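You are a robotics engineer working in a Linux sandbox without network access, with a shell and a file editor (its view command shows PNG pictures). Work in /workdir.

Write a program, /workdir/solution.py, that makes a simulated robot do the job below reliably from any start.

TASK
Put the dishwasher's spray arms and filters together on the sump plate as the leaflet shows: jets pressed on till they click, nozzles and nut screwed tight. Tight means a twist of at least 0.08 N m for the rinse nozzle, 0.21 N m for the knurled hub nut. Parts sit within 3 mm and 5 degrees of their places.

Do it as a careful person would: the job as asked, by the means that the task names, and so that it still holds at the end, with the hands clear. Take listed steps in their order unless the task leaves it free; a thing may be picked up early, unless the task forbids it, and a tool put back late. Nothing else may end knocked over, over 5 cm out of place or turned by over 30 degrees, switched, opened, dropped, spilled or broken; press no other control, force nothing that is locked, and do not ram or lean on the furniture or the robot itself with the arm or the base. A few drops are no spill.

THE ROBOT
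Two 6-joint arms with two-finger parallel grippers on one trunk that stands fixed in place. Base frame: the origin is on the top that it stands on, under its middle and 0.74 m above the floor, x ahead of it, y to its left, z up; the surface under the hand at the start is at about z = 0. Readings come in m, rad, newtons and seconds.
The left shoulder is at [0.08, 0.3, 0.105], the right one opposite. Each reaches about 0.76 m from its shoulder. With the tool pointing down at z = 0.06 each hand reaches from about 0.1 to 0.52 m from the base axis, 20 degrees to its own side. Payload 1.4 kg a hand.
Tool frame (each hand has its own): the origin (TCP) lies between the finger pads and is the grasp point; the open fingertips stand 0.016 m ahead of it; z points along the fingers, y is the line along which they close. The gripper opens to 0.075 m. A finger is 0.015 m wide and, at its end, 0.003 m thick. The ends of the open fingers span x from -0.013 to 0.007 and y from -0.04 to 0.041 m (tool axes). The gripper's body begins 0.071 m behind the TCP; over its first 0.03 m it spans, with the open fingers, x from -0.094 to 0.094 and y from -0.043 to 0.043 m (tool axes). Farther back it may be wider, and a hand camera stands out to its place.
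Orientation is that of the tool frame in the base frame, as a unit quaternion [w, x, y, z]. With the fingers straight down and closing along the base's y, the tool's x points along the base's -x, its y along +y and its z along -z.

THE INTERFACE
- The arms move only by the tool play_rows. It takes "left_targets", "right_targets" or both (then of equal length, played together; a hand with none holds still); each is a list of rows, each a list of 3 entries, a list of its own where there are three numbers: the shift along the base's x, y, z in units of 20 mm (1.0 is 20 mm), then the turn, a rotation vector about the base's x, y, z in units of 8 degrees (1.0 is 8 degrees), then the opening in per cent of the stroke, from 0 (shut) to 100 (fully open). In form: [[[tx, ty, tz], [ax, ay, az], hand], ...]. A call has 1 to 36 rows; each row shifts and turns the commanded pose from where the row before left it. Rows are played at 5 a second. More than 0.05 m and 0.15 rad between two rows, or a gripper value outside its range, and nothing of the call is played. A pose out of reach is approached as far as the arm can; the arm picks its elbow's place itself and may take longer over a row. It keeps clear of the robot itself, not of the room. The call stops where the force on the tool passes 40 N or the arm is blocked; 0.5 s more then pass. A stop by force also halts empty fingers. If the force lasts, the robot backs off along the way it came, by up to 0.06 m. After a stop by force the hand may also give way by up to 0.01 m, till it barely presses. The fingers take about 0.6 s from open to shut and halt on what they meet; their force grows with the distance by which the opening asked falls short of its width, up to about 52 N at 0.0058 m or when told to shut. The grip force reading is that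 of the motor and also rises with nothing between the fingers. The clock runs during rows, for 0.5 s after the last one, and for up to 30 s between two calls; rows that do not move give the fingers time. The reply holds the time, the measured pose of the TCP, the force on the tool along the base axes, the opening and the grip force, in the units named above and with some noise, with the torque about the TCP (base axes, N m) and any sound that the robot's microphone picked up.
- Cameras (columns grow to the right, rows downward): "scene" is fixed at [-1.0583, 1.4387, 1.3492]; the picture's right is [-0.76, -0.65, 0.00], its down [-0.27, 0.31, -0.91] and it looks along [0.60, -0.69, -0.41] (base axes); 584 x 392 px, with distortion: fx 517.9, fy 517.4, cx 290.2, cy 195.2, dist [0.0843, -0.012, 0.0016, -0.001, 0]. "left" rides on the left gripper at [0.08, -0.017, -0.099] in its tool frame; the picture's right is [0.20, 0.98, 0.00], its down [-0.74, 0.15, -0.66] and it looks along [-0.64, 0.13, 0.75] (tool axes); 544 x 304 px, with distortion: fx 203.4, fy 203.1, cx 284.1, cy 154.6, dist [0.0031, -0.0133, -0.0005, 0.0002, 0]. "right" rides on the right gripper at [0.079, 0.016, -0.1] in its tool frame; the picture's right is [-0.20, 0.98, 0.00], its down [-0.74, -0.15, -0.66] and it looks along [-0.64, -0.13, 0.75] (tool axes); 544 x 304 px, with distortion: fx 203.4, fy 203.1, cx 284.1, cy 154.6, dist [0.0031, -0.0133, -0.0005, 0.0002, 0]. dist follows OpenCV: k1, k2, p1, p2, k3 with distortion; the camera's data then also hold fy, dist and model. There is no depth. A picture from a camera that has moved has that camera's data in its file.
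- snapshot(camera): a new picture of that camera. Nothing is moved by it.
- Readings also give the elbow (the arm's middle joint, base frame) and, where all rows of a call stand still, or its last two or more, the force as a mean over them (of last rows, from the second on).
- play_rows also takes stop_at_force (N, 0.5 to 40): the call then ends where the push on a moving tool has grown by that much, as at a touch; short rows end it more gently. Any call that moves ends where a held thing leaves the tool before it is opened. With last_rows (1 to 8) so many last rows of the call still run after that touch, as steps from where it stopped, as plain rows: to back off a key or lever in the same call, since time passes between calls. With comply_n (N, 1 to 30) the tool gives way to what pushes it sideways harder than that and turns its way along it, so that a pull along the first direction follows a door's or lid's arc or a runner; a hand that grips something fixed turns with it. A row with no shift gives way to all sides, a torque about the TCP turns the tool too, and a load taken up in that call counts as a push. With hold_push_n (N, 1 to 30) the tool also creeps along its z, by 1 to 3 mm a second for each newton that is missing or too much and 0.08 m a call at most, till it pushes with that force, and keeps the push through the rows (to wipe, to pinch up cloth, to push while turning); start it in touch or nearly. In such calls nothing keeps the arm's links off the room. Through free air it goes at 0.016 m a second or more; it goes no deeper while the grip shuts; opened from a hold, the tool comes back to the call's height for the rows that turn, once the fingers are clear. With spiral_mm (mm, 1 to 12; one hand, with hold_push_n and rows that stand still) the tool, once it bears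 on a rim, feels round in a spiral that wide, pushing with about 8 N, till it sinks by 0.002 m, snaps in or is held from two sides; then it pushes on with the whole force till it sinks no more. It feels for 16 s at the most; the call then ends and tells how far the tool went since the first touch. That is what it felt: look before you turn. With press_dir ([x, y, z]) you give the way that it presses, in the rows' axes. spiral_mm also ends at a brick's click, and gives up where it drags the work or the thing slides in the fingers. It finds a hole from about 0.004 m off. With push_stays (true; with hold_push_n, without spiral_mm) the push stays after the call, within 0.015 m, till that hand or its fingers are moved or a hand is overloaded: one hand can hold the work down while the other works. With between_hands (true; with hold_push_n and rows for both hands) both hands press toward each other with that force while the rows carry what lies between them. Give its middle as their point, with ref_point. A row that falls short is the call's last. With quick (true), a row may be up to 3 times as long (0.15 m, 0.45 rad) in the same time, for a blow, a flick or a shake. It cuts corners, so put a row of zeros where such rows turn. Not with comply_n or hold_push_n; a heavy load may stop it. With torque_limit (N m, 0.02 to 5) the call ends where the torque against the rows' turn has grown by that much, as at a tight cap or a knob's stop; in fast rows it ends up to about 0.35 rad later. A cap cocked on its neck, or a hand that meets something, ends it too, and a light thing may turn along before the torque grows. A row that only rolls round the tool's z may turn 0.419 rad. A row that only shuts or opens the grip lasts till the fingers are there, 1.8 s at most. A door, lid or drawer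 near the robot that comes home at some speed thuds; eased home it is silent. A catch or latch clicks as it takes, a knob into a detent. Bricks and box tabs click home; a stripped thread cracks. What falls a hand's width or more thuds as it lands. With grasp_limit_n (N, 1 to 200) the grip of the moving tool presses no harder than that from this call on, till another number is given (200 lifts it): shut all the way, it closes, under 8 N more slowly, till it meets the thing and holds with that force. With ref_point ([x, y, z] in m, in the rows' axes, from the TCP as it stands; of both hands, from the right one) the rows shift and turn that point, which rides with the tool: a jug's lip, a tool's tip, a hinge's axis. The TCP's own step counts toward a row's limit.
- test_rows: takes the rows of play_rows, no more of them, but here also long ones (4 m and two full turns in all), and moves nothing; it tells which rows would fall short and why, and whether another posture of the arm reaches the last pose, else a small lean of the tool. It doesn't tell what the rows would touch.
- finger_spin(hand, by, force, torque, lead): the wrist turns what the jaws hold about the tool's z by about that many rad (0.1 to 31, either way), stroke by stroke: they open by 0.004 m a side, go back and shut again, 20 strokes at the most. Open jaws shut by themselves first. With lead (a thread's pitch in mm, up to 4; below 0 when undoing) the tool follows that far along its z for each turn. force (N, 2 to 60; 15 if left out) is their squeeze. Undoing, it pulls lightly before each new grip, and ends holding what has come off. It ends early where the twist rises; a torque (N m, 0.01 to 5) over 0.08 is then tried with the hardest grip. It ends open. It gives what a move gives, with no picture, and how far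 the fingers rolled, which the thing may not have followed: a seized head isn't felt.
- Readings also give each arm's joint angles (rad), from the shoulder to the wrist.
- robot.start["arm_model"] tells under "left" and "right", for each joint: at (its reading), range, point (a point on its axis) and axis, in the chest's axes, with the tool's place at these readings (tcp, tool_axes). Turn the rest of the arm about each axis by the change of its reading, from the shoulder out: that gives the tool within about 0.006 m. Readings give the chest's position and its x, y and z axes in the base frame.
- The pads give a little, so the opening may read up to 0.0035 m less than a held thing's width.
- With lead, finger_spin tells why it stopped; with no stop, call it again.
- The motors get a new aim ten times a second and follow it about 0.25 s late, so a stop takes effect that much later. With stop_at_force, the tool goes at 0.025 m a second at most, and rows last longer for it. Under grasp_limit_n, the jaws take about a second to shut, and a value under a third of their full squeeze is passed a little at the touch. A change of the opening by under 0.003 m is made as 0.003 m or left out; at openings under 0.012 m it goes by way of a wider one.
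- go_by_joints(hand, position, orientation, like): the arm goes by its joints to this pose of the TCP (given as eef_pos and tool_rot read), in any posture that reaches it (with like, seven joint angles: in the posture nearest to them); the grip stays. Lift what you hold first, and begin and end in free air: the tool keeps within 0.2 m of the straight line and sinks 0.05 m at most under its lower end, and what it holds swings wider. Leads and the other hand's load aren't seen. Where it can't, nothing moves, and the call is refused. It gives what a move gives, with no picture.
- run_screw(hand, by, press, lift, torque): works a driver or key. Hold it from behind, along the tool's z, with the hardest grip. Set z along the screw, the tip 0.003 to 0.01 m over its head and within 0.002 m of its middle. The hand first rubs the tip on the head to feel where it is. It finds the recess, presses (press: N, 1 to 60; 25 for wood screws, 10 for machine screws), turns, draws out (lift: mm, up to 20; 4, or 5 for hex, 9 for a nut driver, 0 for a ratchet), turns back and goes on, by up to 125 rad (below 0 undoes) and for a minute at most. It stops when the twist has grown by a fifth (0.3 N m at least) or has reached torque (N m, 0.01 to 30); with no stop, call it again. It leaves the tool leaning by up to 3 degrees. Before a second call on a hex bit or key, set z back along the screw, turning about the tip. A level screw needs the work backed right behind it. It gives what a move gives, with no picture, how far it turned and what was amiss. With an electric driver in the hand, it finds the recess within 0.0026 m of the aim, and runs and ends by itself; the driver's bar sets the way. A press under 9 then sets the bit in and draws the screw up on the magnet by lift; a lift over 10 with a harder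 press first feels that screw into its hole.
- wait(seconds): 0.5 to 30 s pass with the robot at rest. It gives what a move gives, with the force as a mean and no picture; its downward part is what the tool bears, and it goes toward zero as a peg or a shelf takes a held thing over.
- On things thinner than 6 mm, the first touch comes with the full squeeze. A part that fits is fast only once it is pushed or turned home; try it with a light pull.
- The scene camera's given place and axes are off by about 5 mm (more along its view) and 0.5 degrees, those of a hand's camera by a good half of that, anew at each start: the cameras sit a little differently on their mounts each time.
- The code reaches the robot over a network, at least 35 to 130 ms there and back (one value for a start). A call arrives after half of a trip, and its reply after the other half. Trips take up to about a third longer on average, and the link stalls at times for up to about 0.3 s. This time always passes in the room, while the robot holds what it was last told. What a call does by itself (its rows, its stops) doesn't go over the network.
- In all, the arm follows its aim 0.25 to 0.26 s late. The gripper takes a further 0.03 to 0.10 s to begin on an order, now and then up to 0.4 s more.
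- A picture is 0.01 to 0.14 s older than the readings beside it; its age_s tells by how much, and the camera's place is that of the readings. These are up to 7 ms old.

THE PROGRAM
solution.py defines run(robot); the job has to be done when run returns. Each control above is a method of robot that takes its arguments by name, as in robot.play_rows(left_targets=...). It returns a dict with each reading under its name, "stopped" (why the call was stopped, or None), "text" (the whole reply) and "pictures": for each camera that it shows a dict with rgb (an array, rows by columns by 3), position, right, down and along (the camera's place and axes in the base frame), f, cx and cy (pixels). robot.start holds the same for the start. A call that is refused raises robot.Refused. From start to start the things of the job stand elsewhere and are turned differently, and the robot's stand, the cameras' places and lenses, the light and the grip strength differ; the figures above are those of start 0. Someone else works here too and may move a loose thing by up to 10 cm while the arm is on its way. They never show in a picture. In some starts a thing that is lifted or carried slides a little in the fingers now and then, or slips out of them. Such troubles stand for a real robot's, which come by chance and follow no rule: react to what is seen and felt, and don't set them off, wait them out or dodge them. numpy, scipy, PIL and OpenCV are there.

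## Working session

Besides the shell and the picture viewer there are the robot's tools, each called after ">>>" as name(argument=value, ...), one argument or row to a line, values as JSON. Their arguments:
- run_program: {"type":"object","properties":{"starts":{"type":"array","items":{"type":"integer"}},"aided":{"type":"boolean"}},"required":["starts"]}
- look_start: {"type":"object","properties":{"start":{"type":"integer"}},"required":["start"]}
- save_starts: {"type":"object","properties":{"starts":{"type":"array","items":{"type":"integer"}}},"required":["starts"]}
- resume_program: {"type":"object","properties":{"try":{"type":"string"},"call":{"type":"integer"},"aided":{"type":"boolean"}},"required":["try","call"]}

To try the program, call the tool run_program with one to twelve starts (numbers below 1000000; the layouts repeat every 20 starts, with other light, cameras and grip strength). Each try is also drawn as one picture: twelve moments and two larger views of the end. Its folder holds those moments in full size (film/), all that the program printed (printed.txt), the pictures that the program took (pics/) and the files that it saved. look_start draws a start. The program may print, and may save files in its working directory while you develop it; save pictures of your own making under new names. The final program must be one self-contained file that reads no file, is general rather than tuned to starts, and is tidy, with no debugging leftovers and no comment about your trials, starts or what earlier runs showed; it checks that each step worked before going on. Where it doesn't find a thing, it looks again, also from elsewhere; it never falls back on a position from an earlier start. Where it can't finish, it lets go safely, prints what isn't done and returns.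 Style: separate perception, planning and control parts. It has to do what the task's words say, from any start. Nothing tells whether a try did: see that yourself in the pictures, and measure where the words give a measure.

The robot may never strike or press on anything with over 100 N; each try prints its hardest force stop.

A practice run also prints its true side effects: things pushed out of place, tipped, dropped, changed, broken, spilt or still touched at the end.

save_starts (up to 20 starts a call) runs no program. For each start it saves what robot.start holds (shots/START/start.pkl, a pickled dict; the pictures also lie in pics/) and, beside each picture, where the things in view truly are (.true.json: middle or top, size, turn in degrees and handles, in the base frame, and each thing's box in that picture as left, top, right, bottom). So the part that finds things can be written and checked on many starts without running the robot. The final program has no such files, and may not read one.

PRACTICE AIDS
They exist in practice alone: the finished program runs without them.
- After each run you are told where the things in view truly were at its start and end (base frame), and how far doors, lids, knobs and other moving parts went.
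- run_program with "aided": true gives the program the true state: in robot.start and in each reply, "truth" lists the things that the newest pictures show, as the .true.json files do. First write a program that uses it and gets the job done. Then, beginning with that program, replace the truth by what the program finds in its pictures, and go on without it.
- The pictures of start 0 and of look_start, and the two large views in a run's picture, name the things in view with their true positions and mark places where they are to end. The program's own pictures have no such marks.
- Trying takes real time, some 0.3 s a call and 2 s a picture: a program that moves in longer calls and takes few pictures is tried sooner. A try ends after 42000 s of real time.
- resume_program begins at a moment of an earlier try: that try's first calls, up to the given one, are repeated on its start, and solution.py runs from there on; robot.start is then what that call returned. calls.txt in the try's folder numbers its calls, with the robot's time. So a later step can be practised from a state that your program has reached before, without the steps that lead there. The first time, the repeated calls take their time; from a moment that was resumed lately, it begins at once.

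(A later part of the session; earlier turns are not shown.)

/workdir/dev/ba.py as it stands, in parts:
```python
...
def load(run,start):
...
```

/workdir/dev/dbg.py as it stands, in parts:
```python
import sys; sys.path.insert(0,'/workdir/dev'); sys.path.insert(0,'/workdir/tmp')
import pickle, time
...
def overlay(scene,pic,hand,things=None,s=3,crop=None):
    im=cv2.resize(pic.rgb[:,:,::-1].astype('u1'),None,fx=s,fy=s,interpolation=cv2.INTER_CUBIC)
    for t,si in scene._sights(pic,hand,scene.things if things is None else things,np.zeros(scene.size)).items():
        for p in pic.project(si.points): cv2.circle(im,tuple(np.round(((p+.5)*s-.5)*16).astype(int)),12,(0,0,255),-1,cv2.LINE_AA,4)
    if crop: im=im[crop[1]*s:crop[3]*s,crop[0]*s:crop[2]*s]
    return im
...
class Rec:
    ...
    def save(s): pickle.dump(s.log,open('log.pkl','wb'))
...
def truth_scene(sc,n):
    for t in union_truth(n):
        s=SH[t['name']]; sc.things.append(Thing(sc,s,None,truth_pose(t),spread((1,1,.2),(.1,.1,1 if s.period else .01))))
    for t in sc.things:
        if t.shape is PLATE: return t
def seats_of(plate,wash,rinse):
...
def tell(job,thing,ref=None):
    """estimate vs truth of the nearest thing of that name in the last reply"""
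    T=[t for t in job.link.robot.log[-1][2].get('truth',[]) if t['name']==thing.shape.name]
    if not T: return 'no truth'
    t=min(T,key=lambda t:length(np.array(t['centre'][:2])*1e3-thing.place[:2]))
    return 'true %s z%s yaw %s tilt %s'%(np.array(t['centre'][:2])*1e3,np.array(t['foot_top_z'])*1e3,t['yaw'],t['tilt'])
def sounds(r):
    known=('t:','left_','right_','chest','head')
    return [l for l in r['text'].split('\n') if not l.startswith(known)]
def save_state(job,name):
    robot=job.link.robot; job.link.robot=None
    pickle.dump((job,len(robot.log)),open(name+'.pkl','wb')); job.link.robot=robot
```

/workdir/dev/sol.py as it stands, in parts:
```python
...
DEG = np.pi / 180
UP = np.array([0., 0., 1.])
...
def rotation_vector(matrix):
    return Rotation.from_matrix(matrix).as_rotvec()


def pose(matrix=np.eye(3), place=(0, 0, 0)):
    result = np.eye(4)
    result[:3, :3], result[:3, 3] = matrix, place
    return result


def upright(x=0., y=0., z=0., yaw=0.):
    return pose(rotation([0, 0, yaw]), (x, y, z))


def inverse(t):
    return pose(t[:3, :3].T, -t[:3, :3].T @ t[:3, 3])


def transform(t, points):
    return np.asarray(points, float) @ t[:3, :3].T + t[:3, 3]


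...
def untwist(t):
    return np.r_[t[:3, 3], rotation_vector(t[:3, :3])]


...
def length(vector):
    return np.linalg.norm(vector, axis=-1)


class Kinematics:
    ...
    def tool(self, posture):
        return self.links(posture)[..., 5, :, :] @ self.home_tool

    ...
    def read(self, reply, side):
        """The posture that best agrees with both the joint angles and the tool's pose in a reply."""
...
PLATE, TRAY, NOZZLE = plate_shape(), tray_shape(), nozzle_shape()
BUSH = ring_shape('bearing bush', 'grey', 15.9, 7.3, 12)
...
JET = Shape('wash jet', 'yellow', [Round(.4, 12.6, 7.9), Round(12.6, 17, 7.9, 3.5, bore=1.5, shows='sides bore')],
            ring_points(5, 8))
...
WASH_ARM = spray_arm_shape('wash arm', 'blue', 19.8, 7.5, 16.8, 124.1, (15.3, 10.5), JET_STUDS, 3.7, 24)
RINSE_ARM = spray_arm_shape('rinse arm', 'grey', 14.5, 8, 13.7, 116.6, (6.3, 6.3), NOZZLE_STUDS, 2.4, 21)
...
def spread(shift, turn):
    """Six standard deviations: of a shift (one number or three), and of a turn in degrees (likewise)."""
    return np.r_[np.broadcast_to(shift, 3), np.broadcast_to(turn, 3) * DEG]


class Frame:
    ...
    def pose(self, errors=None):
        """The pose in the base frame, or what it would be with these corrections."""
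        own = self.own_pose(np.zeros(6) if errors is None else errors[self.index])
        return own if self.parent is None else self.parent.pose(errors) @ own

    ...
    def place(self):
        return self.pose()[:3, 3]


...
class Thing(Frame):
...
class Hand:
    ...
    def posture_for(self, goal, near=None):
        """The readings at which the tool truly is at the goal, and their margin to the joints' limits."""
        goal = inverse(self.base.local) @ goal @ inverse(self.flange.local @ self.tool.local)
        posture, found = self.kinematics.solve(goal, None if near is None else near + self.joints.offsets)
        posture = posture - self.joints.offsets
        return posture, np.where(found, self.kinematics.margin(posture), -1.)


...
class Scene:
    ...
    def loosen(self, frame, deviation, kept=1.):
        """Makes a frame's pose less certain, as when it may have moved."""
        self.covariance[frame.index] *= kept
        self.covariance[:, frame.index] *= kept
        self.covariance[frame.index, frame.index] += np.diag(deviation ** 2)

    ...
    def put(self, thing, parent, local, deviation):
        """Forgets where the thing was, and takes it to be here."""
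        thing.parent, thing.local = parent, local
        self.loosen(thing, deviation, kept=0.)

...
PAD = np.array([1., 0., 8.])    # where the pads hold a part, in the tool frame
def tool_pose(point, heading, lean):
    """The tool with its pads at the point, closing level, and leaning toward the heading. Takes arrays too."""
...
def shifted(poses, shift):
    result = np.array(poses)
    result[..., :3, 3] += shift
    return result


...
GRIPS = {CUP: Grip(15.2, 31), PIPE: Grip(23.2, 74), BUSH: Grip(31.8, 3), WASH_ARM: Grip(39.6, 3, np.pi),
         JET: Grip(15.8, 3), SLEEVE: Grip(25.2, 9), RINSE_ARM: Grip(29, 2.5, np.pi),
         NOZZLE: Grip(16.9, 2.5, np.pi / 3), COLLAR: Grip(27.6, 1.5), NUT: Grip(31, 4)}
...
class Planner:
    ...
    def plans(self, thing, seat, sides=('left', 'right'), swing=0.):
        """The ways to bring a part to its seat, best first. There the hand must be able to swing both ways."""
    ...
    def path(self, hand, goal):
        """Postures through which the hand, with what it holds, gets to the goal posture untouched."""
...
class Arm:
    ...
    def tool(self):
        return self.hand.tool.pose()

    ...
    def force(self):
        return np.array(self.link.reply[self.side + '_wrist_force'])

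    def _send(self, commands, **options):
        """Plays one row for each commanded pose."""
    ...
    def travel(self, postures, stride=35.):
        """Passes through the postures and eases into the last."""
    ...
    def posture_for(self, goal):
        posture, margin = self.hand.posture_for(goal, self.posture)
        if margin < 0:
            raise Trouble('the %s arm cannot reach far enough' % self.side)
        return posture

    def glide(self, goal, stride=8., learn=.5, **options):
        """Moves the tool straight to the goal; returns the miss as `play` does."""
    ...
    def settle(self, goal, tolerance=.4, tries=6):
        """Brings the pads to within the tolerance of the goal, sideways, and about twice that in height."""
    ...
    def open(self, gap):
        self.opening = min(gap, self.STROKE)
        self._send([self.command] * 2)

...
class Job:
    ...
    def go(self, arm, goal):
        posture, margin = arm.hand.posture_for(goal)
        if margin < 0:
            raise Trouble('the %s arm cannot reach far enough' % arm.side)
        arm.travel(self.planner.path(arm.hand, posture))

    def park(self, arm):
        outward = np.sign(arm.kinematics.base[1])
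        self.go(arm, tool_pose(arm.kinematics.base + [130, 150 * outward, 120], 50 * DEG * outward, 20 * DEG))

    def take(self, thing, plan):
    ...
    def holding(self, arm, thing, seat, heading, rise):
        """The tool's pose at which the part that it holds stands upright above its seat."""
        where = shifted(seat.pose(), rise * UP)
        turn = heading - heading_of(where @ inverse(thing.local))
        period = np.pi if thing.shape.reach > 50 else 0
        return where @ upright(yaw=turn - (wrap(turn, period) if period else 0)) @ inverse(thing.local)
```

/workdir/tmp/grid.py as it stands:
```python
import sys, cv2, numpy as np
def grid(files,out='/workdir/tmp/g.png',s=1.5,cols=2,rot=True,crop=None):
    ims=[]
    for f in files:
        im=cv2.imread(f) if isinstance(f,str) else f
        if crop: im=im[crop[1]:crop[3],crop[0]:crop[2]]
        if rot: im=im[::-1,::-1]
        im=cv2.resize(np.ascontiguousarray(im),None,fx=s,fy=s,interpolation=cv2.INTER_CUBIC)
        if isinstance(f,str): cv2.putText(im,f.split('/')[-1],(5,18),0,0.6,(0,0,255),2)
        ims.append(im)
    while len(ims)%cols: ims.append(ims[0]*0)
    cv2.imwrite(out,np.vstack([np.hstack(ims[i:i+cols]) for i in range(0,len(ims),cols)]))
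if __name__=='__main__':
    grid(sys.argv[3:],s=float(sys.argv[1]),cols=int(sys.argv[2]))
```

View /workdir/tmp/g.png

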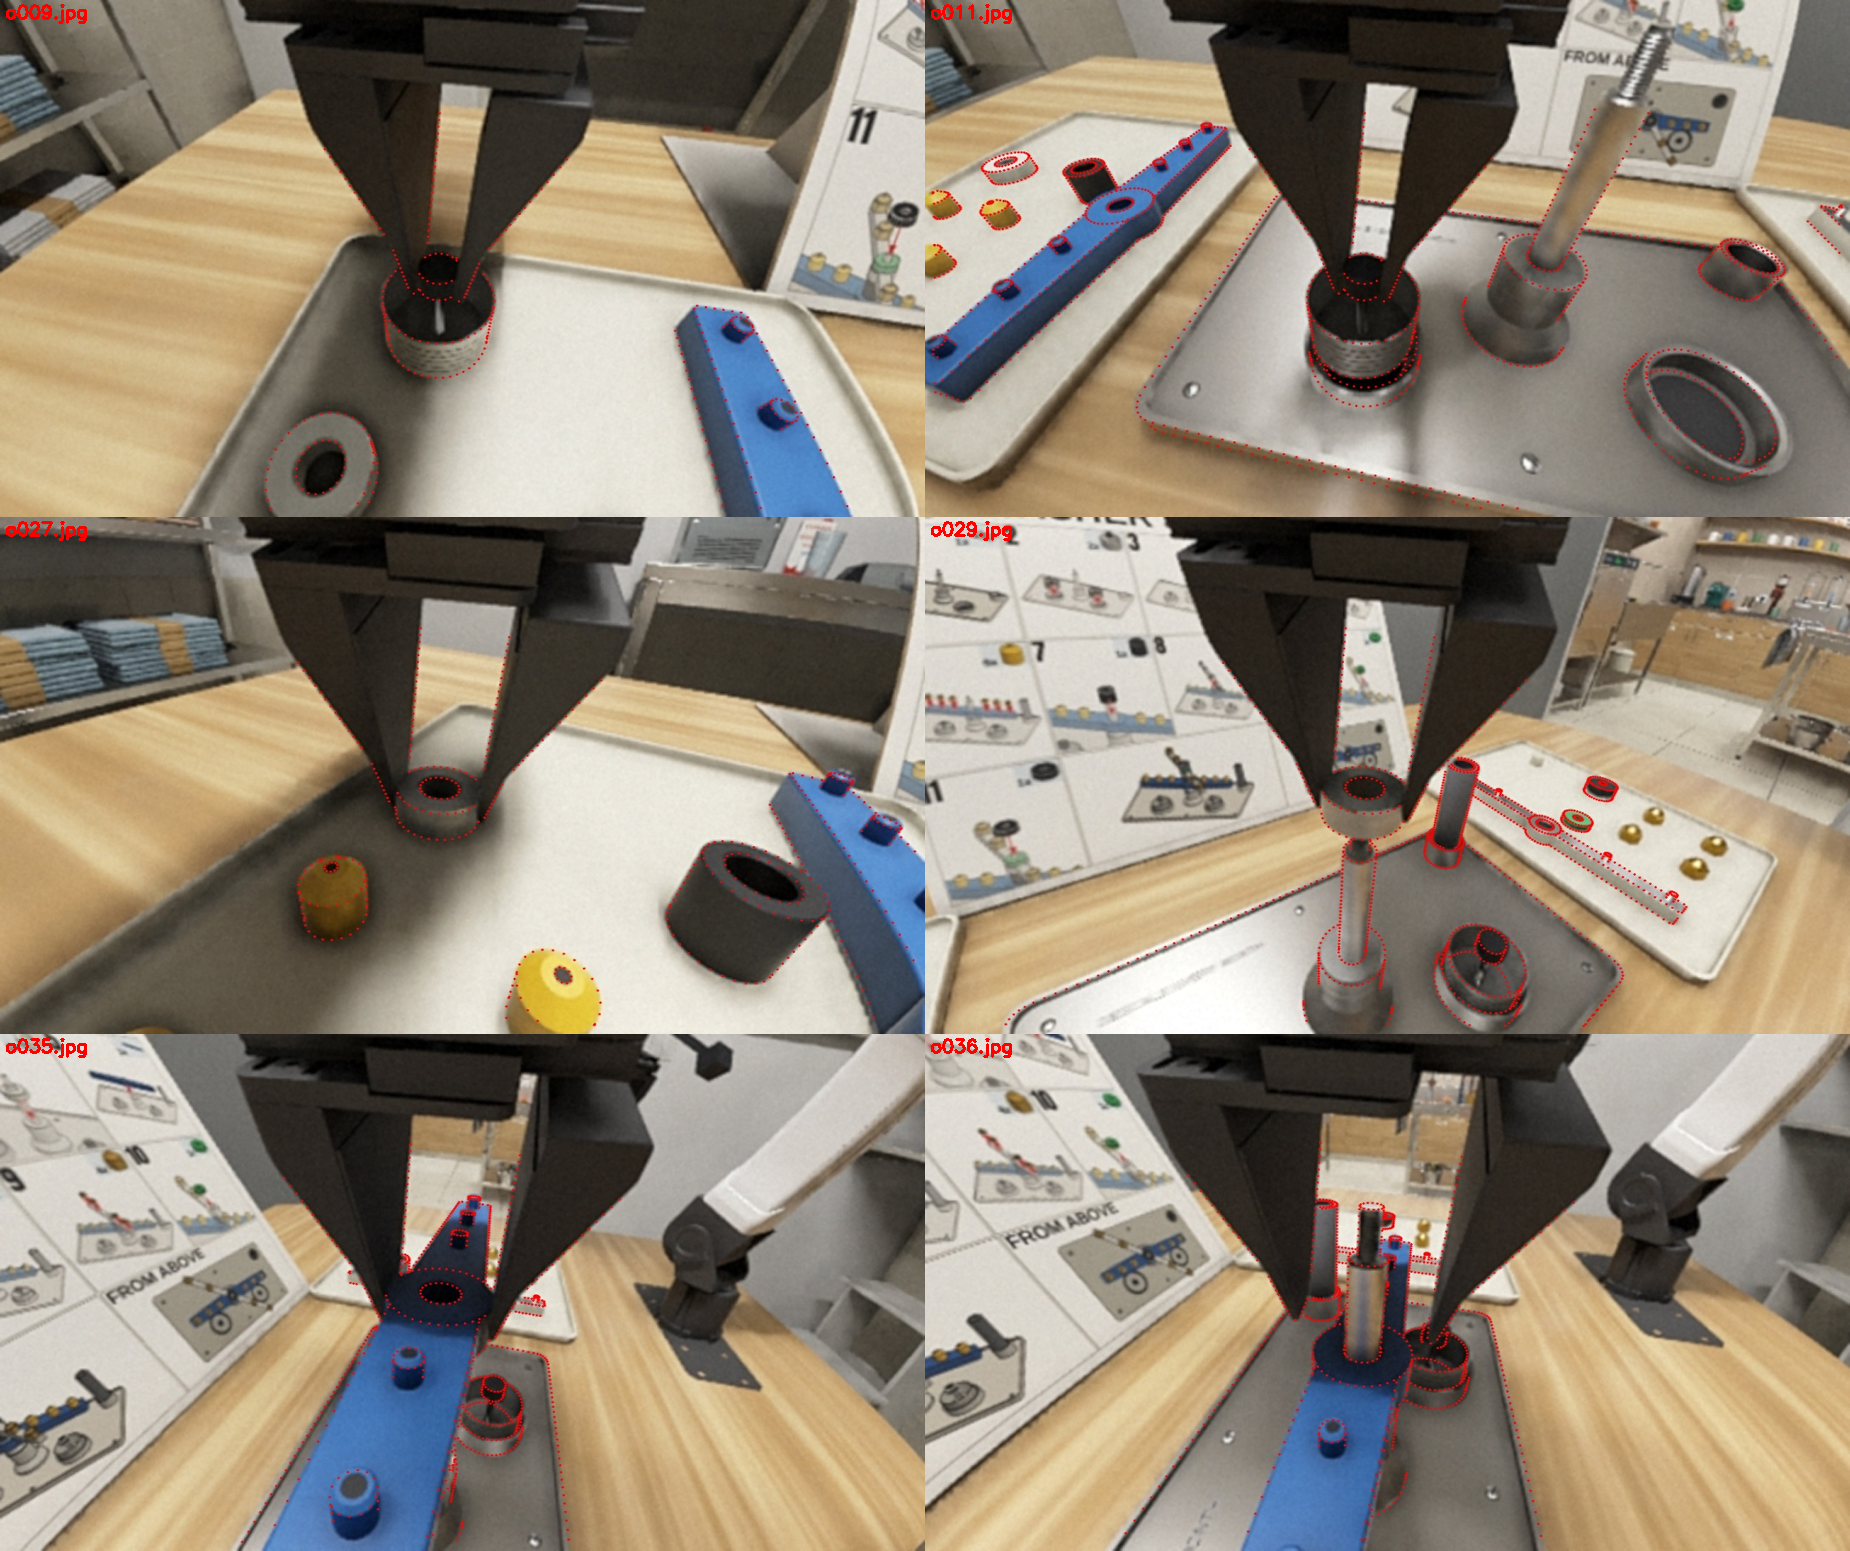

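```bash
cd /workdir; python3 - <<'EOF'
p='/workdir/dev/dbg.py'; s=open(p).read()
s=s[:s.index('def sounds')]
s+='''def sounds(r):
    known=('t:','left_','right_','chest','head','left joints','right joints')
    return [l for l in r['text'].split('\\n') if not l.startswith(known)]
import sol as _sol
_G={id(v):k for k,v in vars(_sol).items() if isinstance(v,(Shape,))}
class _P(pickle.Pickler):
    def persistent_id(s,o):
        if isinstance(o,Rec): return 'rec'
        if isinstance(o,Shape): return _G.get(id(o))
def save_state(state,rec,name=None):
    n=rec.first+len(rec.log)-1
    _P(open('state_%d.pkl'%n,'wb')).dump(state); return n
def load_state(run,n,rec):
    import glob
    class U(pickle.Unpickler):
        def persistent_load(s,k): return rec if k=='rec' else getattr(_sol,k)
    if rec: rec.first=n
    return U(open(glob.glob('/workdir/runs/%03d_*/state_%d.pkl'%(run,n))[0],'rb')).load()
Rec.first=0
def trace_looks():
    look0=Job.look
    def look(job,arm,*a,**k):
        p=look0(job,arm,*a,**k); rec=job.link.robot; sc=job.scene
        cv2.imwrite('o%03d.jpg'%(rec.first+len(rec.log)-1),overlay(sc,p,arm.hand,sc.things+[arm.hand.fingers],2)[::-1,::-1]); return p
    Job.look=look
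'''
open(p,'w').write(s)
EOF
cat > solution.py <<'EOF'
import sys; sys.path.insert(0,'/workdir/dev')
from dbg import *
trace_looks()
RESUME=None; UPTO=13
def run(robot):
    rec=Rec(robot)
    try:
        if RESUME: job,plate,seats,k0=load_state(*RESUME,rec); sc=job.scene
        else:
            job=Job(rec); sc=job.scene; plate=truth_scene(sc,1); k0=0
            for y in (-342,-402):
                for x in (245,300):
                    if not any(length(t.place[:2]-[x,y])<5 for t in sc.things): sc.things.append(Thing(sc,NOZZLE,None,upright(x,y,4,-90*DEG),spread((1,1,.2),(.1,.1,20))))
            for side,sg in (('left',1),('right',-1)):
                A=job.arms[side]
                for p,h,l in (((260,300,175),0,15),((230,170,185),-35,15),((300,120,190),-60,20)):
                    A.travel([A.hand.posture_for(tool_pose(np.array(p)*[1,sg,1],h*sg*DEG,l*DEG))[0]]); job.look(A,3)
                job.park(A)
        one=lambda s:[t for t in sc.things if t.shape is s and t.parent is None]
        if not RESUME: seats=seats_of(plate,one(WASH_ARM)[0],one(RINSE_ARM)[0])
        for k,seat in list(enumerate(seats))[k0:UPTO]:
            print('STEP',k,'state',save_state((job,plate,seats,k),rec))
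            c=sorted(one(seat.shape),key=lambda t:length(t.place-seat.pose()[:3,3]))[0]
            plan=job.planner.plans(c,seat)[0]; A=job.arms[plan.side]
            for B in job.arms.values():
                if B is not A and abs(B.tool[1,3])<400: job.park(B)
            job.take(c,plan); print(c.shape.name,plan.side,round(plan.lean/DEG),'gap',A.hand.gap,'fit',round(c.fit,2),'held',transform(inverse(A.tool),c.place))
            G=lambda rise: job.holding(A,c,seat,plan.fitting,rise)
            job.go(A,G(seat.entry+12)); job.look(A); A.glide(G(seat.entry+3)); job.look(A); A.settle(G(seat.entry+3))
            print('  est',c.place,tell(job,c),'on',seat.on.place,tell(job,seat.on),round(c.fit,2),round(seat.on.fit,2))
            rise=seat.entry+3; low=8 if c.shape is BUSH else -4
            while rise>low:
                rise=max(low,rise-(4 if c.shape is JET else 12))
                m=A.glide(G(rise),4,learn=0)
                if c.shape is JET or rise==low: print('   rise',rise,'at',c.place-seat.pose()[:3,3],'F',A.force,tell(job,c)[-28:],sounds(job.link.reply))
                if m[2]>7: break
            if c.shape is JET:
                for j in range(7):
                    A._send([shifted(A.command,-3*UP)]*2); print('   press',c.place-seat.pose()[:3,3],'F',A.force,tell(job,c)[-28:],tell(job,seat.on)[-28:],sounds(job.link.reply))
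                    if sounds(job.link.reply): break
            A.glide(A.tool,learn=0)
            A.open(GRIPS[c.shape].width+10); sc.put(c,seat.on,seat.local,spread((.7,.7,1),(1,1,3)))
            sc.loosen(plate,spread((.5,.5,0),(0,0,.2)))
            if seat.on is not plate: sc.loosen(seat.on,spread(.3,(.5,.5,1)))
            A.glide(shifted(A.tool,max(seat.entry+8-8*(c.shape is BUSH),25)*UP),15); job.look(A)
            print('  placed',untwist(c.local)*[1,1,1,57,57,57],round(c.fit,2),tell(job,c),sounds(job.link.reply))
        print('END state',save_state((job,plate,seats,UPTO),rec))
    finally: rec.save()
EOF
```

```text
(no output)
```

>>> run_program(
  starts=[1],
  aided=true,
)

```text
start 1: the program crashed; ended at 423 s after 344 calls; force stops 0; side effects: none; picture: runs/011_start1/film.png
truly, at the start (base frame, m): sump plate middle [0.32, -0.02, 0.07], turned -90.0 degrees; filter cup middle [0.45, 0.345, 0.025], turned -90.0 degrees; filter cup middle [0.445, -0.335, 0.025], turned -90.0 degrees; overflow pipe middle [0.445, -0.402, 0.051], turned -90.0 degrees; bearing bush middle [0.388, 0.368, 0.01], turned -90.0 degrees; wash arm middle [0.35, 0.228, 0.017], turned 0.0 degrees; spacer sleeve middle [0.377, 0.276, 0.016], turned 1.0 degrees; rinse arm middle [0.35, -0.265, 0.015], turned 0.0 degrees; top collar middle [0.342, -0.317, 0.008], turned -54.0 degrees; knurled hub nut middle [0.36, -0.404, 0.012], turned -90.0 degrees; wash jet middle [0.242, 0.37, 0.013], turned -90.0 degrees; wash jet middle [0.242, 0.315, 0.013], turned -90.0 degrees; wash jet middle [0.288, 0.37, 0.013], turned -90.0 degrees; wash jet middle [0.288, 0.315, 0.013], turned -90.0 degrees; wash jet middle [0.334, 0.37, 0.013], turned -90.0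 degrees; wash jet middle [0.334, 0.315, 0.013], turned -90.0 degrees
truly, at the end (base frame, m): sump plate middle [0.32, -0.02, 0.07], turned -90.0 degrees; filter cup middle [0.284, 0.053, 0.029], turned -90.0 degrees; filter cup middle [0.284, -0.093, 0.029], turned -90.0 degrees; overflow pipe middle [0.377, -0.152, 0.055], turned -45.0 degrees; wash arm middle [0.32, -0.019, 0.077], turned -85.0 degrees; spacer sleeve middle [0.377, 0.276, 0.016], turned 1.0 degrees; rinse arm middle [0.35, -0.265, 0.015], turned 0.0 degrees; top collar middle [0.342, -0.317, 0.008], turned -54.0 degrees; knurled hub nut middle [0.36, -0.404, 0.012], turned -90.0 degrees; wash jet middle [0.242, 0.37, 0.013], turned -90.0 degrees; wash jet middle [0.31, 0.091, 0.092], turned -117.0 degrees; wash jet middle [0.327, -0.097, 0.092], turned -153.0 degrees; wash jet middle [0.313, 0.058, 0.092], turned -127.0 degrees; wash jet middle [0.324, -0.064, 0.092], turned -151.0 degrees; wash jet middle [0.316, 0.026, 0.092], turned -104.0 degrees; rinse nozzle middle [0.245, -0.342, 0.013], turned -90.0 degrees
80. 98.] yaw -151.0 tilt 3 [ 55. 101.] yaw -89.0 tilt 5 []
   press [ 1.56 -1.29 -1.74] F [ 1.4 -1.6  8.7] z[80. 98.] yaw -151.0 tilt 3 [ 55. 101.] yaw -89.0 tilt 5 []
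   press [ 1.86 -1.37 -1.79] F [ 0.6 -1.   9.6] z[79. 97.] yaw -151.0 tilt 3 [ 55. 101.] yaw -89.0 tilt 5 []
  placed [-45.42  -0.3   17.89   0.15  -0.05  -0.22] 0.56 true [321. -65.] z[ 83. 100.] yaw -154.0 tilt 0 []
STEP 9 state 292
wash jet left 20 gap 14.5 fit 0.43 held [ 5.21 -0.11 17.11]
  est [321.94 -96.77  89.12] true [323. -98.] z[ 88. 105.] yaw -149.0 tilt 0 on [319.83 -19.24  64.32] true [320. -20.] z[64. 91.] yaw -88.0 tilt 0 0.46 0.52
   rise 7 at [-0.19 -0.17  6.36] F [ 2.8 -3.1  1.1]  87. 104.] yaw -149.0 tilt 0 []
   rise 3 at [ 0.32 -0.05  1.55] F [ 2.7 -3.5  1.5] z[82. 99.] yaw -149.0 tilt 0 []
   rise -1 at [ 0.27 -0.9  -0.47] F [ 2.2 -5.5  2.3] z[80. 97.] yaw -149.0 tilt 1 []
   rise -4 at [ 0.76 -1.37 -2.28] F [ 3.9 -2.6  3. ] z[78. 95.] yaw -149.0 tilt 1 []
   press [ 0.57 -1.32 -2.35] F [ 1.9 -2.9  2.6] z[78. 95.] yaw -149.0 tilt 1 [ 55. 101.] yaw -87.0 tilt 5 []
   press [ 1.18 -1.09 -2.84] F [ 2.8 -3.5  3.1] z[78. 95.] yaw -149.0 tilt 1 [ 55. 102.] yaw -87.0 tilt 5 []
   press [ 0.99 -1.25 -3.15] F [0.8 0.3 3.3] z[78. 95.] yaw -149.0 tilt 2 [ 55. 102.] yaw -87.0 tilt 5 []
   press [ 1.48 -1.31 -3.38] F [ 2.5 -1.4  5.6] z[77. 95.] yaw -149.0 tilt 2 [ 54. 102.] yaw -86.0 tilt 5 []
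   press [ 1.8  -1.22 -3.4 ] F [ 2.5 -2.1  6.4] z[77. 95.] yaw -149.0 tilt 2 [ 54. 102.] yaw -86.0 tilt 5 []
   press [ 2.39 -1.38 -3.66] F [ 1.1 -2.3  6.9] z[77. 95.] yaw -149.0 tilt 3 [ 54. 102.] yaw -86.0 tilt 5 []
   press [ 3.01 -1.46 -4.12] F [ 2.1 -1.8  7.6] z[76. 94.] yaw -149.0 tilt 3 [ 53. 103.] yaw -85.0 tilt 5 []
  placed [-78.27  -0.19  18.37   0.29   0.27  -0.32] 0.53 true [327. -97.] z[ 83. 100.] yaw -153.0 tilt 0 []
STEP 10 state 329
wash jet left 25 gap 0.0 fit 0.53 held [34.6   8.57 42.81]
Traceback (most recent call last):
  File "solution.py", line 29, in run
    job.go(A,G(seat.entry+12)); job.look(A); A.glide(G(seat.entry+3)); job.look(A); A.settle(G(seat.entry+3))
    ~~~~~~^^^^^^^^^^^^^^^^^^^^
  File "/workdir/dev/sol.py", line 1155, in go
    raise Trouble('the %s arm cannot reach far enough' % arm.side)
sol.Trouble: the left arm cannot reach far enough
```

```bash
cd /workdir; sed -n '/STEP 5/,/STEP 9/p' runs/011_start1/printed.txt | cut -c1-200; grep state runs/011_start1/printed.txt | tr '\n' ' '
```

```text
STEP 5 state 148
wash jet left 10 gap 15.0 fit 0.47 held [ 2.93  0.03 17.5 ]
  est [319.88  23.55  91.82] true [320.  24.] z[ 92. 109.] yaw -105.0 tilt 1 on [319.66 -20.17  63.95] true [320. -20.] z[64. 90.] yaw -90.0 tilt 0 0.41 0.52
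   rise 7 at [0.63 0.26 8.09] F [ 1.3 -0.9 -0.9]  89. 107.] yaw -105.0 tilt 1 []
   rise 3 at [-0.7  -0.13  4.72] F [ 1.2 -0.5  0.9]  86. 103.] yaw -105.0 tilt 1 []
   rise -1 at [ 0.11 -0.05  1.57] F [ 1.8 -1.3  0.7]  83. 100.] yaw -105.0 tilt 1 []
   rise -4 at [-0.27  0.22 -0.24] F [ 2.8 -1.9  2.7] z[81. 98.] yaw -105.0 tilt 1 []
   press [-0.4   0.24 -0.39] F [ 2.2 -1.8  4.9] z[81. 98.] yaw -105.0 tilt 1 [ 56. 100.] yaw -89.0 tilt 4 []
   press [-0.79  0.05 -0.92] F [ 2.9 -2.1  6.6] z[80. 98.] yaw -105.0 tilt 1 [ 55. 101.] yaw -88.0 tilt 4 []
   press [-0.27  0.28 -1.25] F [ 2.9 -1.6  7.3] z[80. 97.] yaw -105.0 tilt 1 [ 55. 101.] yaw -88.0 tilt 5 []
   press [-0.5  -0.02 -1.47] F [ 2.5 -1.7  8. ] z[80. 97.] yaw -105.0 tilt 1 [ 55. 101.] yaw -88.0 tilt 5 []
   press [ 0.14  0.22 -1.64] F [ 1.6 -0.2  8. ] z[80. 97.] yaw -105.0 tilt 2 [ 55. 101.] yaw -89.0 tilt 5 []
   press [-0.18 -0.26 -1.88] F [ 1.8 -0.1 10.4] z[80. 97.] yaw -105.0 tilt 2 [ 54. 101.] yaw -89.0 tilt 5 []
   press [-0.06 -0.61 -1.91] F [ 1.5 -1.  10.7] z[79. 97.] yaw -105.0 tilt 2 [ 54. 102.] yaw -89.0 tilt 5 []
  placed [44.32 -0.22 18.44  0.58 -0.32 -0.04] 0.54 true [319.  24.] z[ 83. 100.] yaw -107.0 tilt 0 []
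STEP 6 state 185
wash jet left 10 gap 15.0 fit 0.4 held [ 2.94  0.01 18.33]
  est [318.29  56.98  92.5 ] true [318.  57.] z[ 92. 110.] yaw -134.0 tilt 1 on [319.76 -20.84  64.14] true [320. -21.] z[64. 90.] yaw -89.0 tilt 0 0.52 0.49
   rise 7 at [ 0.23 -0.48  8.93] F [ 0.1 -0.1  0.8]  90. 107.] yaw -134.0 tilt 1 []
   rise 3 at [0.19 0.33 3.33] F [ 0.7 -0.5  0.6]  84. 102.] yaw -134.0 tilt 1 []
   rise -1 at [-0.72  1.34 -1.96] F [-0.8  1.  -0.2] z[79. 97.] yaw -134.0 tilt 1 []
   rise -4 at [-0.76  1.37 -2.83] F [-0.1 -0.7  2.5] z[78. 95.] yaw -134.0 tilt 1 []
   press [-0.72  1.37 -3.73] F [ 1.  -0.8  5.3] z[78. 95.] yaw -134.0 tilt 1 [ 55. 102.] yaw -88.0 tilt 5 []
   press [-0.74  1.22 -4.12] F [ 2.2 -0.9  7. ] z[77. 94.] yaw -134.0 tilt 1 [ 54. 102.] yaw -88.0 tilt 5 []
   press [-0.75  0.82 -4.39] F [ 1.6 -1.2  7.1] z[77. 94.] yaw -134.0 tilt 1 [ 54. 102.] yaw -88.0 tilt 5 []
   press [-0.36  0.92 -4.68] F [0.9 0.2 8.2] z[77. 94.] yaw -134.0 tilt 1 [ 54. 102.] yaw -88.0 tilt 5 []
   press [ 0.42  0.97 -5.66] F [ 1.7 -1.3  9.6] z[76. 94.] yaw -134.0 tilt 2 [ 52. 104.] yaw -89.0 tilt 6 []
   press [ 1.14  0.88 -6.4 ] F [ 0.7 -1.4 11.3] z[75. 93.] yaw -134.0 tilt 2 [ 52. 105.] yaw -89.0 tilt 6 []
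   press [ 2.06  0.73 -6.87] F [ 1.7 -0.3 13.3] z[75. 93.] yaw -134.0 tilt 2 [ 51. 105.] yaw -90.0 tilt 6 []
  placed [77.47 -0.34 18.48  0.36  0.09 -0.48] 0.49 true [321.  57.] z[ 83. 100.] yaw -132.0 tilt 0 []
STEP 7 state 220
wash jet left 10 gap 15.0 fit 0.42 held [ 5.62  0.29 16.94]
  est [320.59  89.82  91.64] true [321.  90.] z[ 91. 108.] yaw -121.0 tilt 1 on [320.14 -20.24  64.45] true [320. -21.] z[64. 90.] yaw -90.0 tilt 0 0.52 0.5
   rise 7 at [ 1.19 -0.04  7.93] F [ 1.2 -1.5  0.4]  89. 107.] yaw -121.0 tilt 1 []
   rise 3 at [-0.31 -0.31  3.92] F [ 1.1 -0.7  1.2]  85. 102.] yaw -121.0 tilt 1 []
   rise -1 at [0.27 0.59 0.07] F [ 0.  -0.5  0.3] z[81. 99.] yaw -121.0 tilt 1 []
   rise -4 at [-1.14  0.83 -3.32] F [0.6 0.6 0.7] z[78. 95.] yaw -121.0 tilt 1 []
   press [-1.82  0.61 -5.43] F [ 0.5 -0.7  1.8] z[76. 93.] yaw -121.0 tilt 1 [ 55. 101.] yaw -90.0 tilt 4 []
   press [-1.89  0.7  -6.45] F [0.8 0.3 3.2] z[75. 92.] yaw -121.0 tilt 1 [ 55. 102.] yaw -90.0 tilt 5 []
   press [-1.47  0.68 -7.54] F [ 0.3 -0.3  7.3] z[74. 91.] yaw -121.0 tilt 1 [ 54. 102.] yaw -90.0 tilt 5 []
   press [-0.8   0.55 -8.55] F [1.7 0.7 6.2] z[73. 90.] yaw -121.0 tilt 1 [ 53. 104.] yaw -90.0 tilt 6 []
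   press [ 0.1   0.53 -9.82] F [ 0.9 -0.1  7.8] z[72. 89.] yaw -121.0 tilt 2 [ 52. 105.] yaw -90.0 tilt 6 []
   press [  0.95   0.51 -10.32] F [ 1.8 -0.2  8.9] z[71. 89.] yaw -121.0 tilt 2 [ 51. 106.] yaw -91.0 tilt 7 []
   press [  2.48   0.8  -11.19] F [ 1.6 -0.4 11. ] z[70. 88.] yaw -121.0 tilt 2 [ 51. 106.] yaw -92.0 tilt 7 []
  placed [110.63   0.12  18.48   0.4   -0.66  -0.16] 0.61 true [323.  90.] z[ 83. 100.] yaw -123.0 tilt 0 []
STEP 8 state 260
wash jet left 15 gap 14.5 fit 0.49 held [ 3.97  0.09 18.09]
  est [318.1  -64.92  92.52] true [319. -65.] z[ 92. 110.] yaw -151.0 tilt 1 on [319.87 -19.97  64.37] true [320. -21.] z[64. 90.] yaw -92.0 tilt 0 0.51 0.49
   rise 7 at [0.03 0.29 5.45] F [ 1.  -2.2  0.6]  87. 104.] yaw -151.0 tilt 1 []
   rise 3 at [-0.33  0.12  1.87] F [ 2.1 -3.4  1.9]  83. 100.] yaw -151.0 tilt 1 []
   rise -1 at [ 0.1  -0.95  0.32] F [ 2.  -2.4  1.8] z[82. 99.] yaw -151.0 tilt 1 []
   rise -4 at [ 0.55 -0.95 -0.32] F [ 2.6 -3.   2.1] z[81. 98.] yaw -151.0 tilt 1 []
   press [ 0.73 -1.07 -0.42] F [ 1.7 -2.2  4.4] z[81. 98.] yaw -151.0 tilt 1 [ 55. 101.] yaw -90.0 tilt 4 []
   press [ 0.85 -1.29 -0.53] F [ 1.1 -3.1  5.3] z[80. 98.] yaw -151.0 tilt 2 [ 55. 101.] yaw -90.0 tilt 4 []
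   press [ 1.   -1.23 -1.02] F [ 2.4 -2.2  5.1] z[80. 98.] yaw -151.0 tilt 2 [ 55. 101.] yaw -90.0 tilt 5 []
   press [ 1.08 -1.36 -1.31] F [ 2.6 -1.9  6.1] z[80. 98.] yaw -151.0 tilt 2 [ 55. 101.] yaw -90.0 tilt 5 []
   press [ 1.28 -1.14 -1.57] F [ 2.  -1.2  7.8] z[80. 98.] yaw -151.0 tilt 3 [ 55. 101.] yaw -89.0 tilt 5 []
   press [ 1.56 -1.29 -1.74] F [ 1.4 -1.6  8.7] z[80. 98.] yaw -151.0 tilt 3 [ 55. 101.] yaw -89.0 tilt 5 []
   press [ 1.86 -1.37 -1.79] F [ 0.6 -1.   9.6] z[79. 97.] yaw -151.0 tilt 3 [ 55. 101.] yaw -89.0 tilt 5 []
  placed [-45.42  -0.3   17.89   0.15  -0.05  -0.22] 0.56 true [321. -65.] z[ 83. 100.] yaw -154.0 tilt 0 []
STEP 9 state 292
STEP 0 state 14 STEP 1 state 38 STEP 2 state 61 STEP 3 state 87 STEP 4 state 118 STEP 5 state 148 STEP 6 state 185 STEP 7 state 220 STEP 8 state 260 STEP 9 state 292 STEP 10 state 329 
```

```bash
cd /workdir; ls runs/011_start1/o3*; python3 - <<'EOF'
import sys,glob; sys.path.insert(0,'tmp')
from grid import grid
f=sorted(glob.glob('runs/011_start1/o*.jpg'))
grid(f[-6:],s=0.75,cols=2,rot=False)
EOF
tail -16 runs/011_start1/calls.txt | tr '\n' ';'
```

```text
runs/011_start1/o303.jpg
runs/011_start1/o306.jpg
runs/011_start1/o308.jpg
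runs/011_start1/o329.jpg
runs/011_start1/o332.jpg
runs/011_start1/o334.jpg
runs/011_start1/o343.jpg
329 402.5 s snapshot;330 404.3 s play_rows;331 409.2 s play_rows;332 409.2 s snapshot;333 410.5 s play_rows;334 410.6 s snapshot;335 411.9 s play_rows;336 413.4 s play_rows;337 414.6 s play_rows;338 416.0 s play_rows;339 417.4 s play_rows;340 418.8 s play_rows;341 419.9 s play_rows;342 421.3 s play_rows;343 421.4 s snapshot;344 423.3 s play_rows;
```

View /workdir/tmp/g.png

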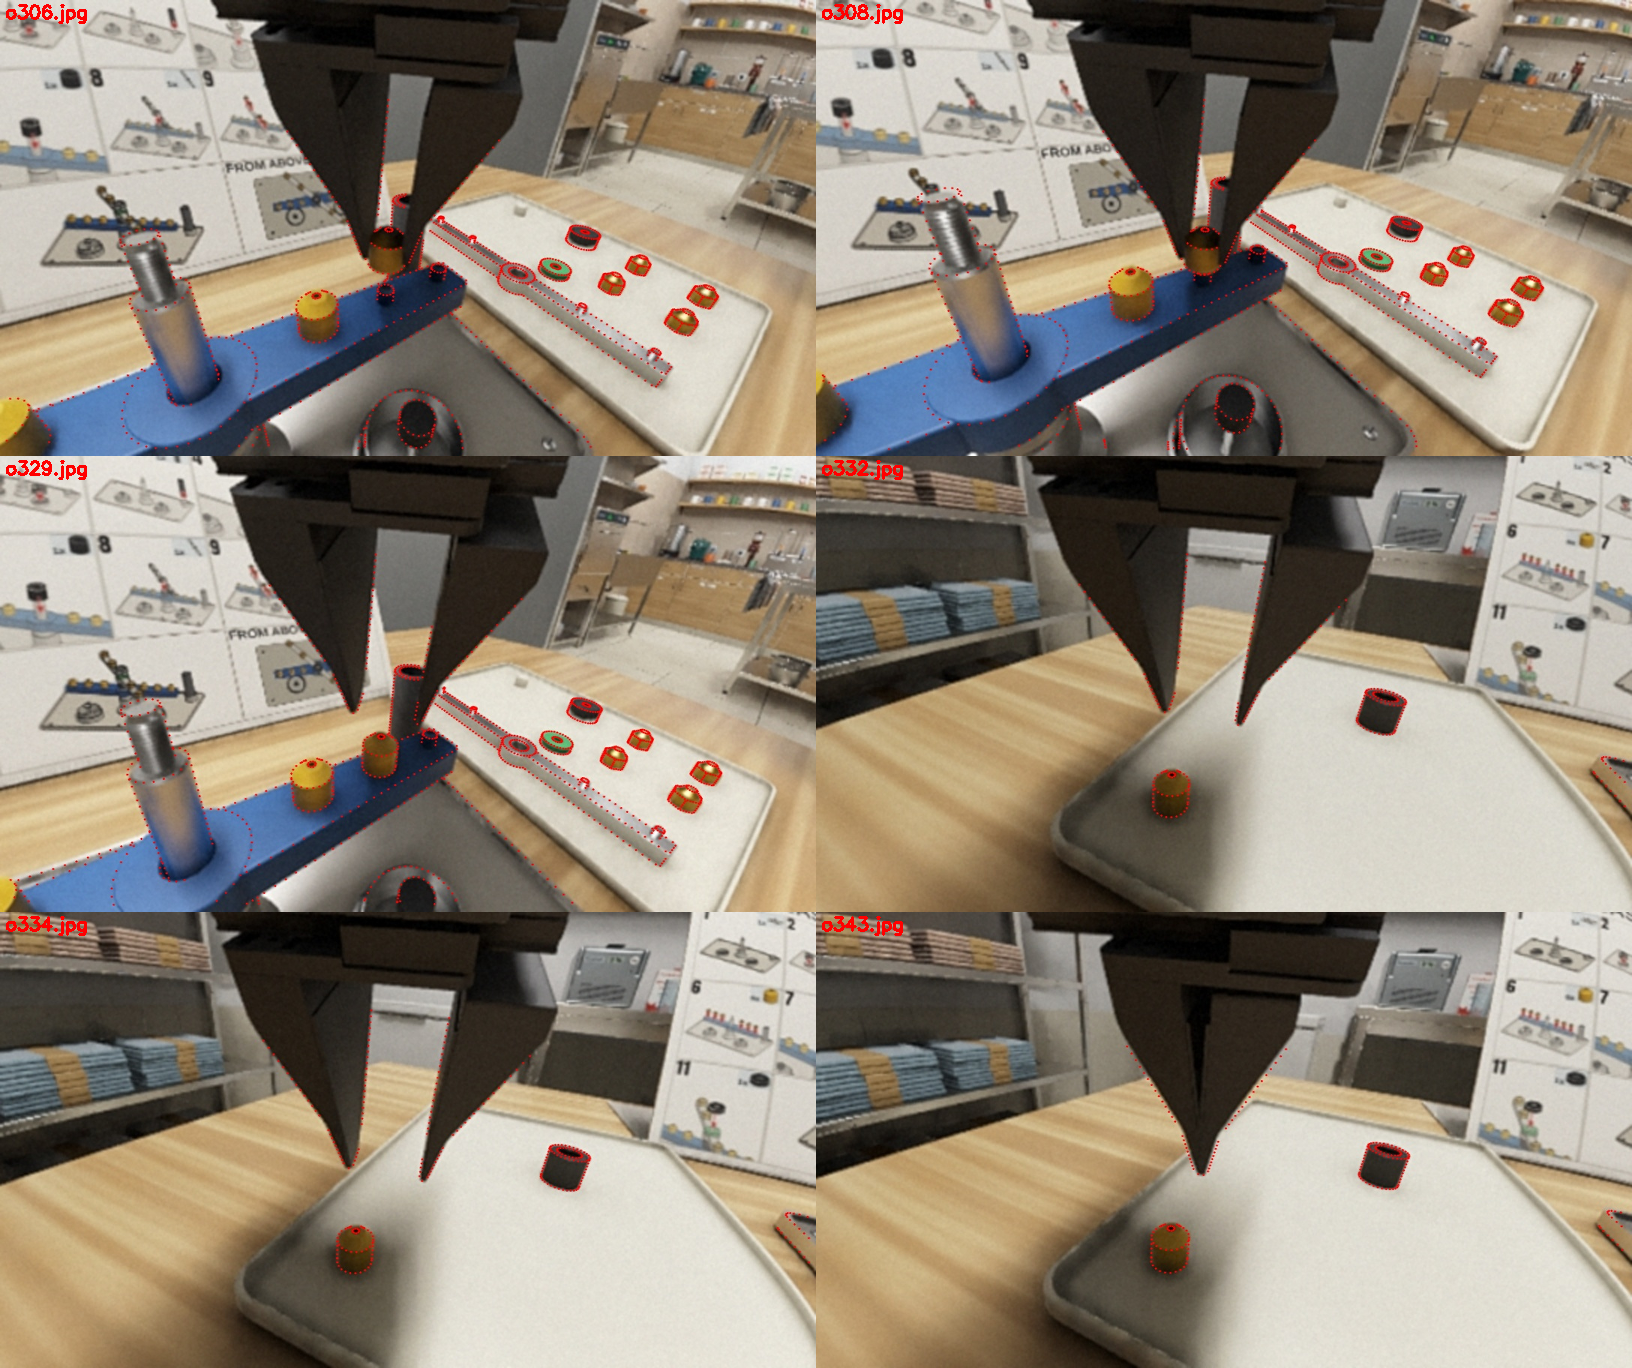

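```bash
cd /workdir; python3 - <<'EOF'
import sys; sys.path.insert(0,'dev')
from dbg import *
log=pickle.load(open('runs/011_start1/log.pkl','rb'))
for i in (331,333,335,336,340): r=log[i][2]; print(i,r['left_eef_pos'],r['left_joint angles'],r['left_wrist_force'],r['stopped'],sounds(r))
import collections
print(collections.Counter(l[:110] for x in log for l in sounds(x[2]) if 'text' in x[2]).most_common(12))
EOF
```

```text
331 [0.2535, 0.3587, 0.0579] [-0.318, -0.445, 0.0, 2.44, 0.77, 1.522, -0.077] [3.0, -0.4, 1.5] None ["left hand out of reach, approached as far as the arm can: row 21 (row 21: the arm would meet the robot's body; short by 0.005 m and 0.017 rad)"]
333 [0.2535, 0.3588, 0.0579] [-0.318, -0.445, 0.0, 2.44, 0.77, 1.522, -0.077] [2.9, -0.5, 2.7] None ["left hand out of reach, approached as far as the arm can: row 2 (row 2: the arm would meet the robot's body; short by 0.006 m and 0.0 rad)"]
335 [0.255, 0.3584, 0.055] [-0.318, -0.433, 0.0, 2.443, 0.757, 1.517, -0.084] [-0.1, -0.9, 1.7] None ["left hand out of reach, approached as far as the arm can: row 3 (row 3: the arm would meet the robot's body; short by 0.007 m and 0.0 rad)"]
336 [0.2548, 0.3592, 0.0546] [-0.319, -0.436, 0.0, 2.449, 0.75, 1.517, -0.091] [0.9, 0.2, 1.6] None ["left hand out of reach, approached as far as the arm can: row 4 (row 4: the arm would meet the robot's body; short by 0.005 m and 0.0 rad)"]
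340 [0.2562, 0.3599, 0.0541] [-0.319, -0.44, 0.0, 2.456, 0.738, 1.518, -0.089] [-0.3, 0.5, 1.8] None ["left hand out of reach, approached as far as the arm can: row 4 (row 4: the arm would meet the robot's body; short by 0.006 m and 0.0 rad)"]
[('taken', 69), ("left hand out of reach, approached as far as the arm can: row 4 (row 4: the arm would meet the robot's body; s", 4), ("left hand out of reach, approached as far as the arm can: row 3 (row 3: the arm would meet the robot's body; s", 3), ("left hand out of reach, approached as far as the arm can: row 21 (row 21: the arm would meet the robot's body;", 1), ("left hand out of reach, approached as far as the arm can: row 2 (row 2: the arm would meet the robot's body; s", 1)]
```

```bash
cd /workdir
cat > solution.py <<'EOF'
import sys; sys.path.insert(0,'/workdir/dev')
from dbg import *
trace_looks()
RESUME=(11,260)
def run(robot):
    rec=Rec(robot)
    try:
        job,plate,seats,k0=load_state(*RESUME,rec); sc=job.scene; A=job.arms['left']; wash=seats[5].on
        jets=[t for t in sc.things if t.shape is JET and t.parent is wash]
        # probe own body
        K=A.kinematics
        def rows(ts): return [[((b[:3,3]-a[:3,3])/20).tolist(),(rotation_vector(b[:3,:3]@a[:3,:3].T)/(8*DEG)).tolist(),50] for a,b in zip(ts,ts[1:])]
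        import re
        for z in (12,100,190):
            for h in (0,45,90,-90):
                out=[]
                for l in (0,15,30,45):
                    ts=[A.command]+[tool_pose(np.array([60+r,300,z]),h*DEG,l*DEG) for r in range(340,70,-10)]
                    t=rec.test_rows(left_targets=rows(ts))['text']; m=re.search(r"row (\d+): the arm would meet ([^;]*)",t)
                    out.append((l,340-10*(int(m[1])-1),m[2][-10:]) if m else (l,t[:150] if (z,h)==(12,0) else re.findall(r"row \d+: [^;]*",t)[:1]))
                print('z',z,'h',h,out)
        A.opening=0; A._send([A.command]*3,grasp_limit_n=15)
        for j in jets:
            top=lambda rise: tool_pose(transform(j.pose(),[0,0,17])+(rise+6)*UP,-30*DEG,8*DEG)
            job.go(A,top(15)); job.look(A); A.glide(top(3)); A.settle(top(3),.6); print('jet',j.local[:3,3],tell(job,j),'call',len(rec.log)+259)
            for i in range(16):
                A._send([shifted(A.command,-k*UP) for k in (3,6)]); s=sounds(job.link.reply)
                print('   press',transform(A.tool,PAD)-transform(top(0),PAD),'F',A.force,tell(job,j)[5:],tell(job,wash)[-20:],s)
                if s or A.force[2]>30: break
            A.glide(A.tool,learn=0); A.glide(top(20)); sc.loosen(wash,spread(.4,(.5,.5,3))); sc.loosen(j,spread((.2,.2,2),1)); job.look(A); print('after',j.local[:3,3],tell(job,j),tell(job,wash),tell(job,plate))
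    finally: rec.save()
EOF
```

```text
(no output)
```

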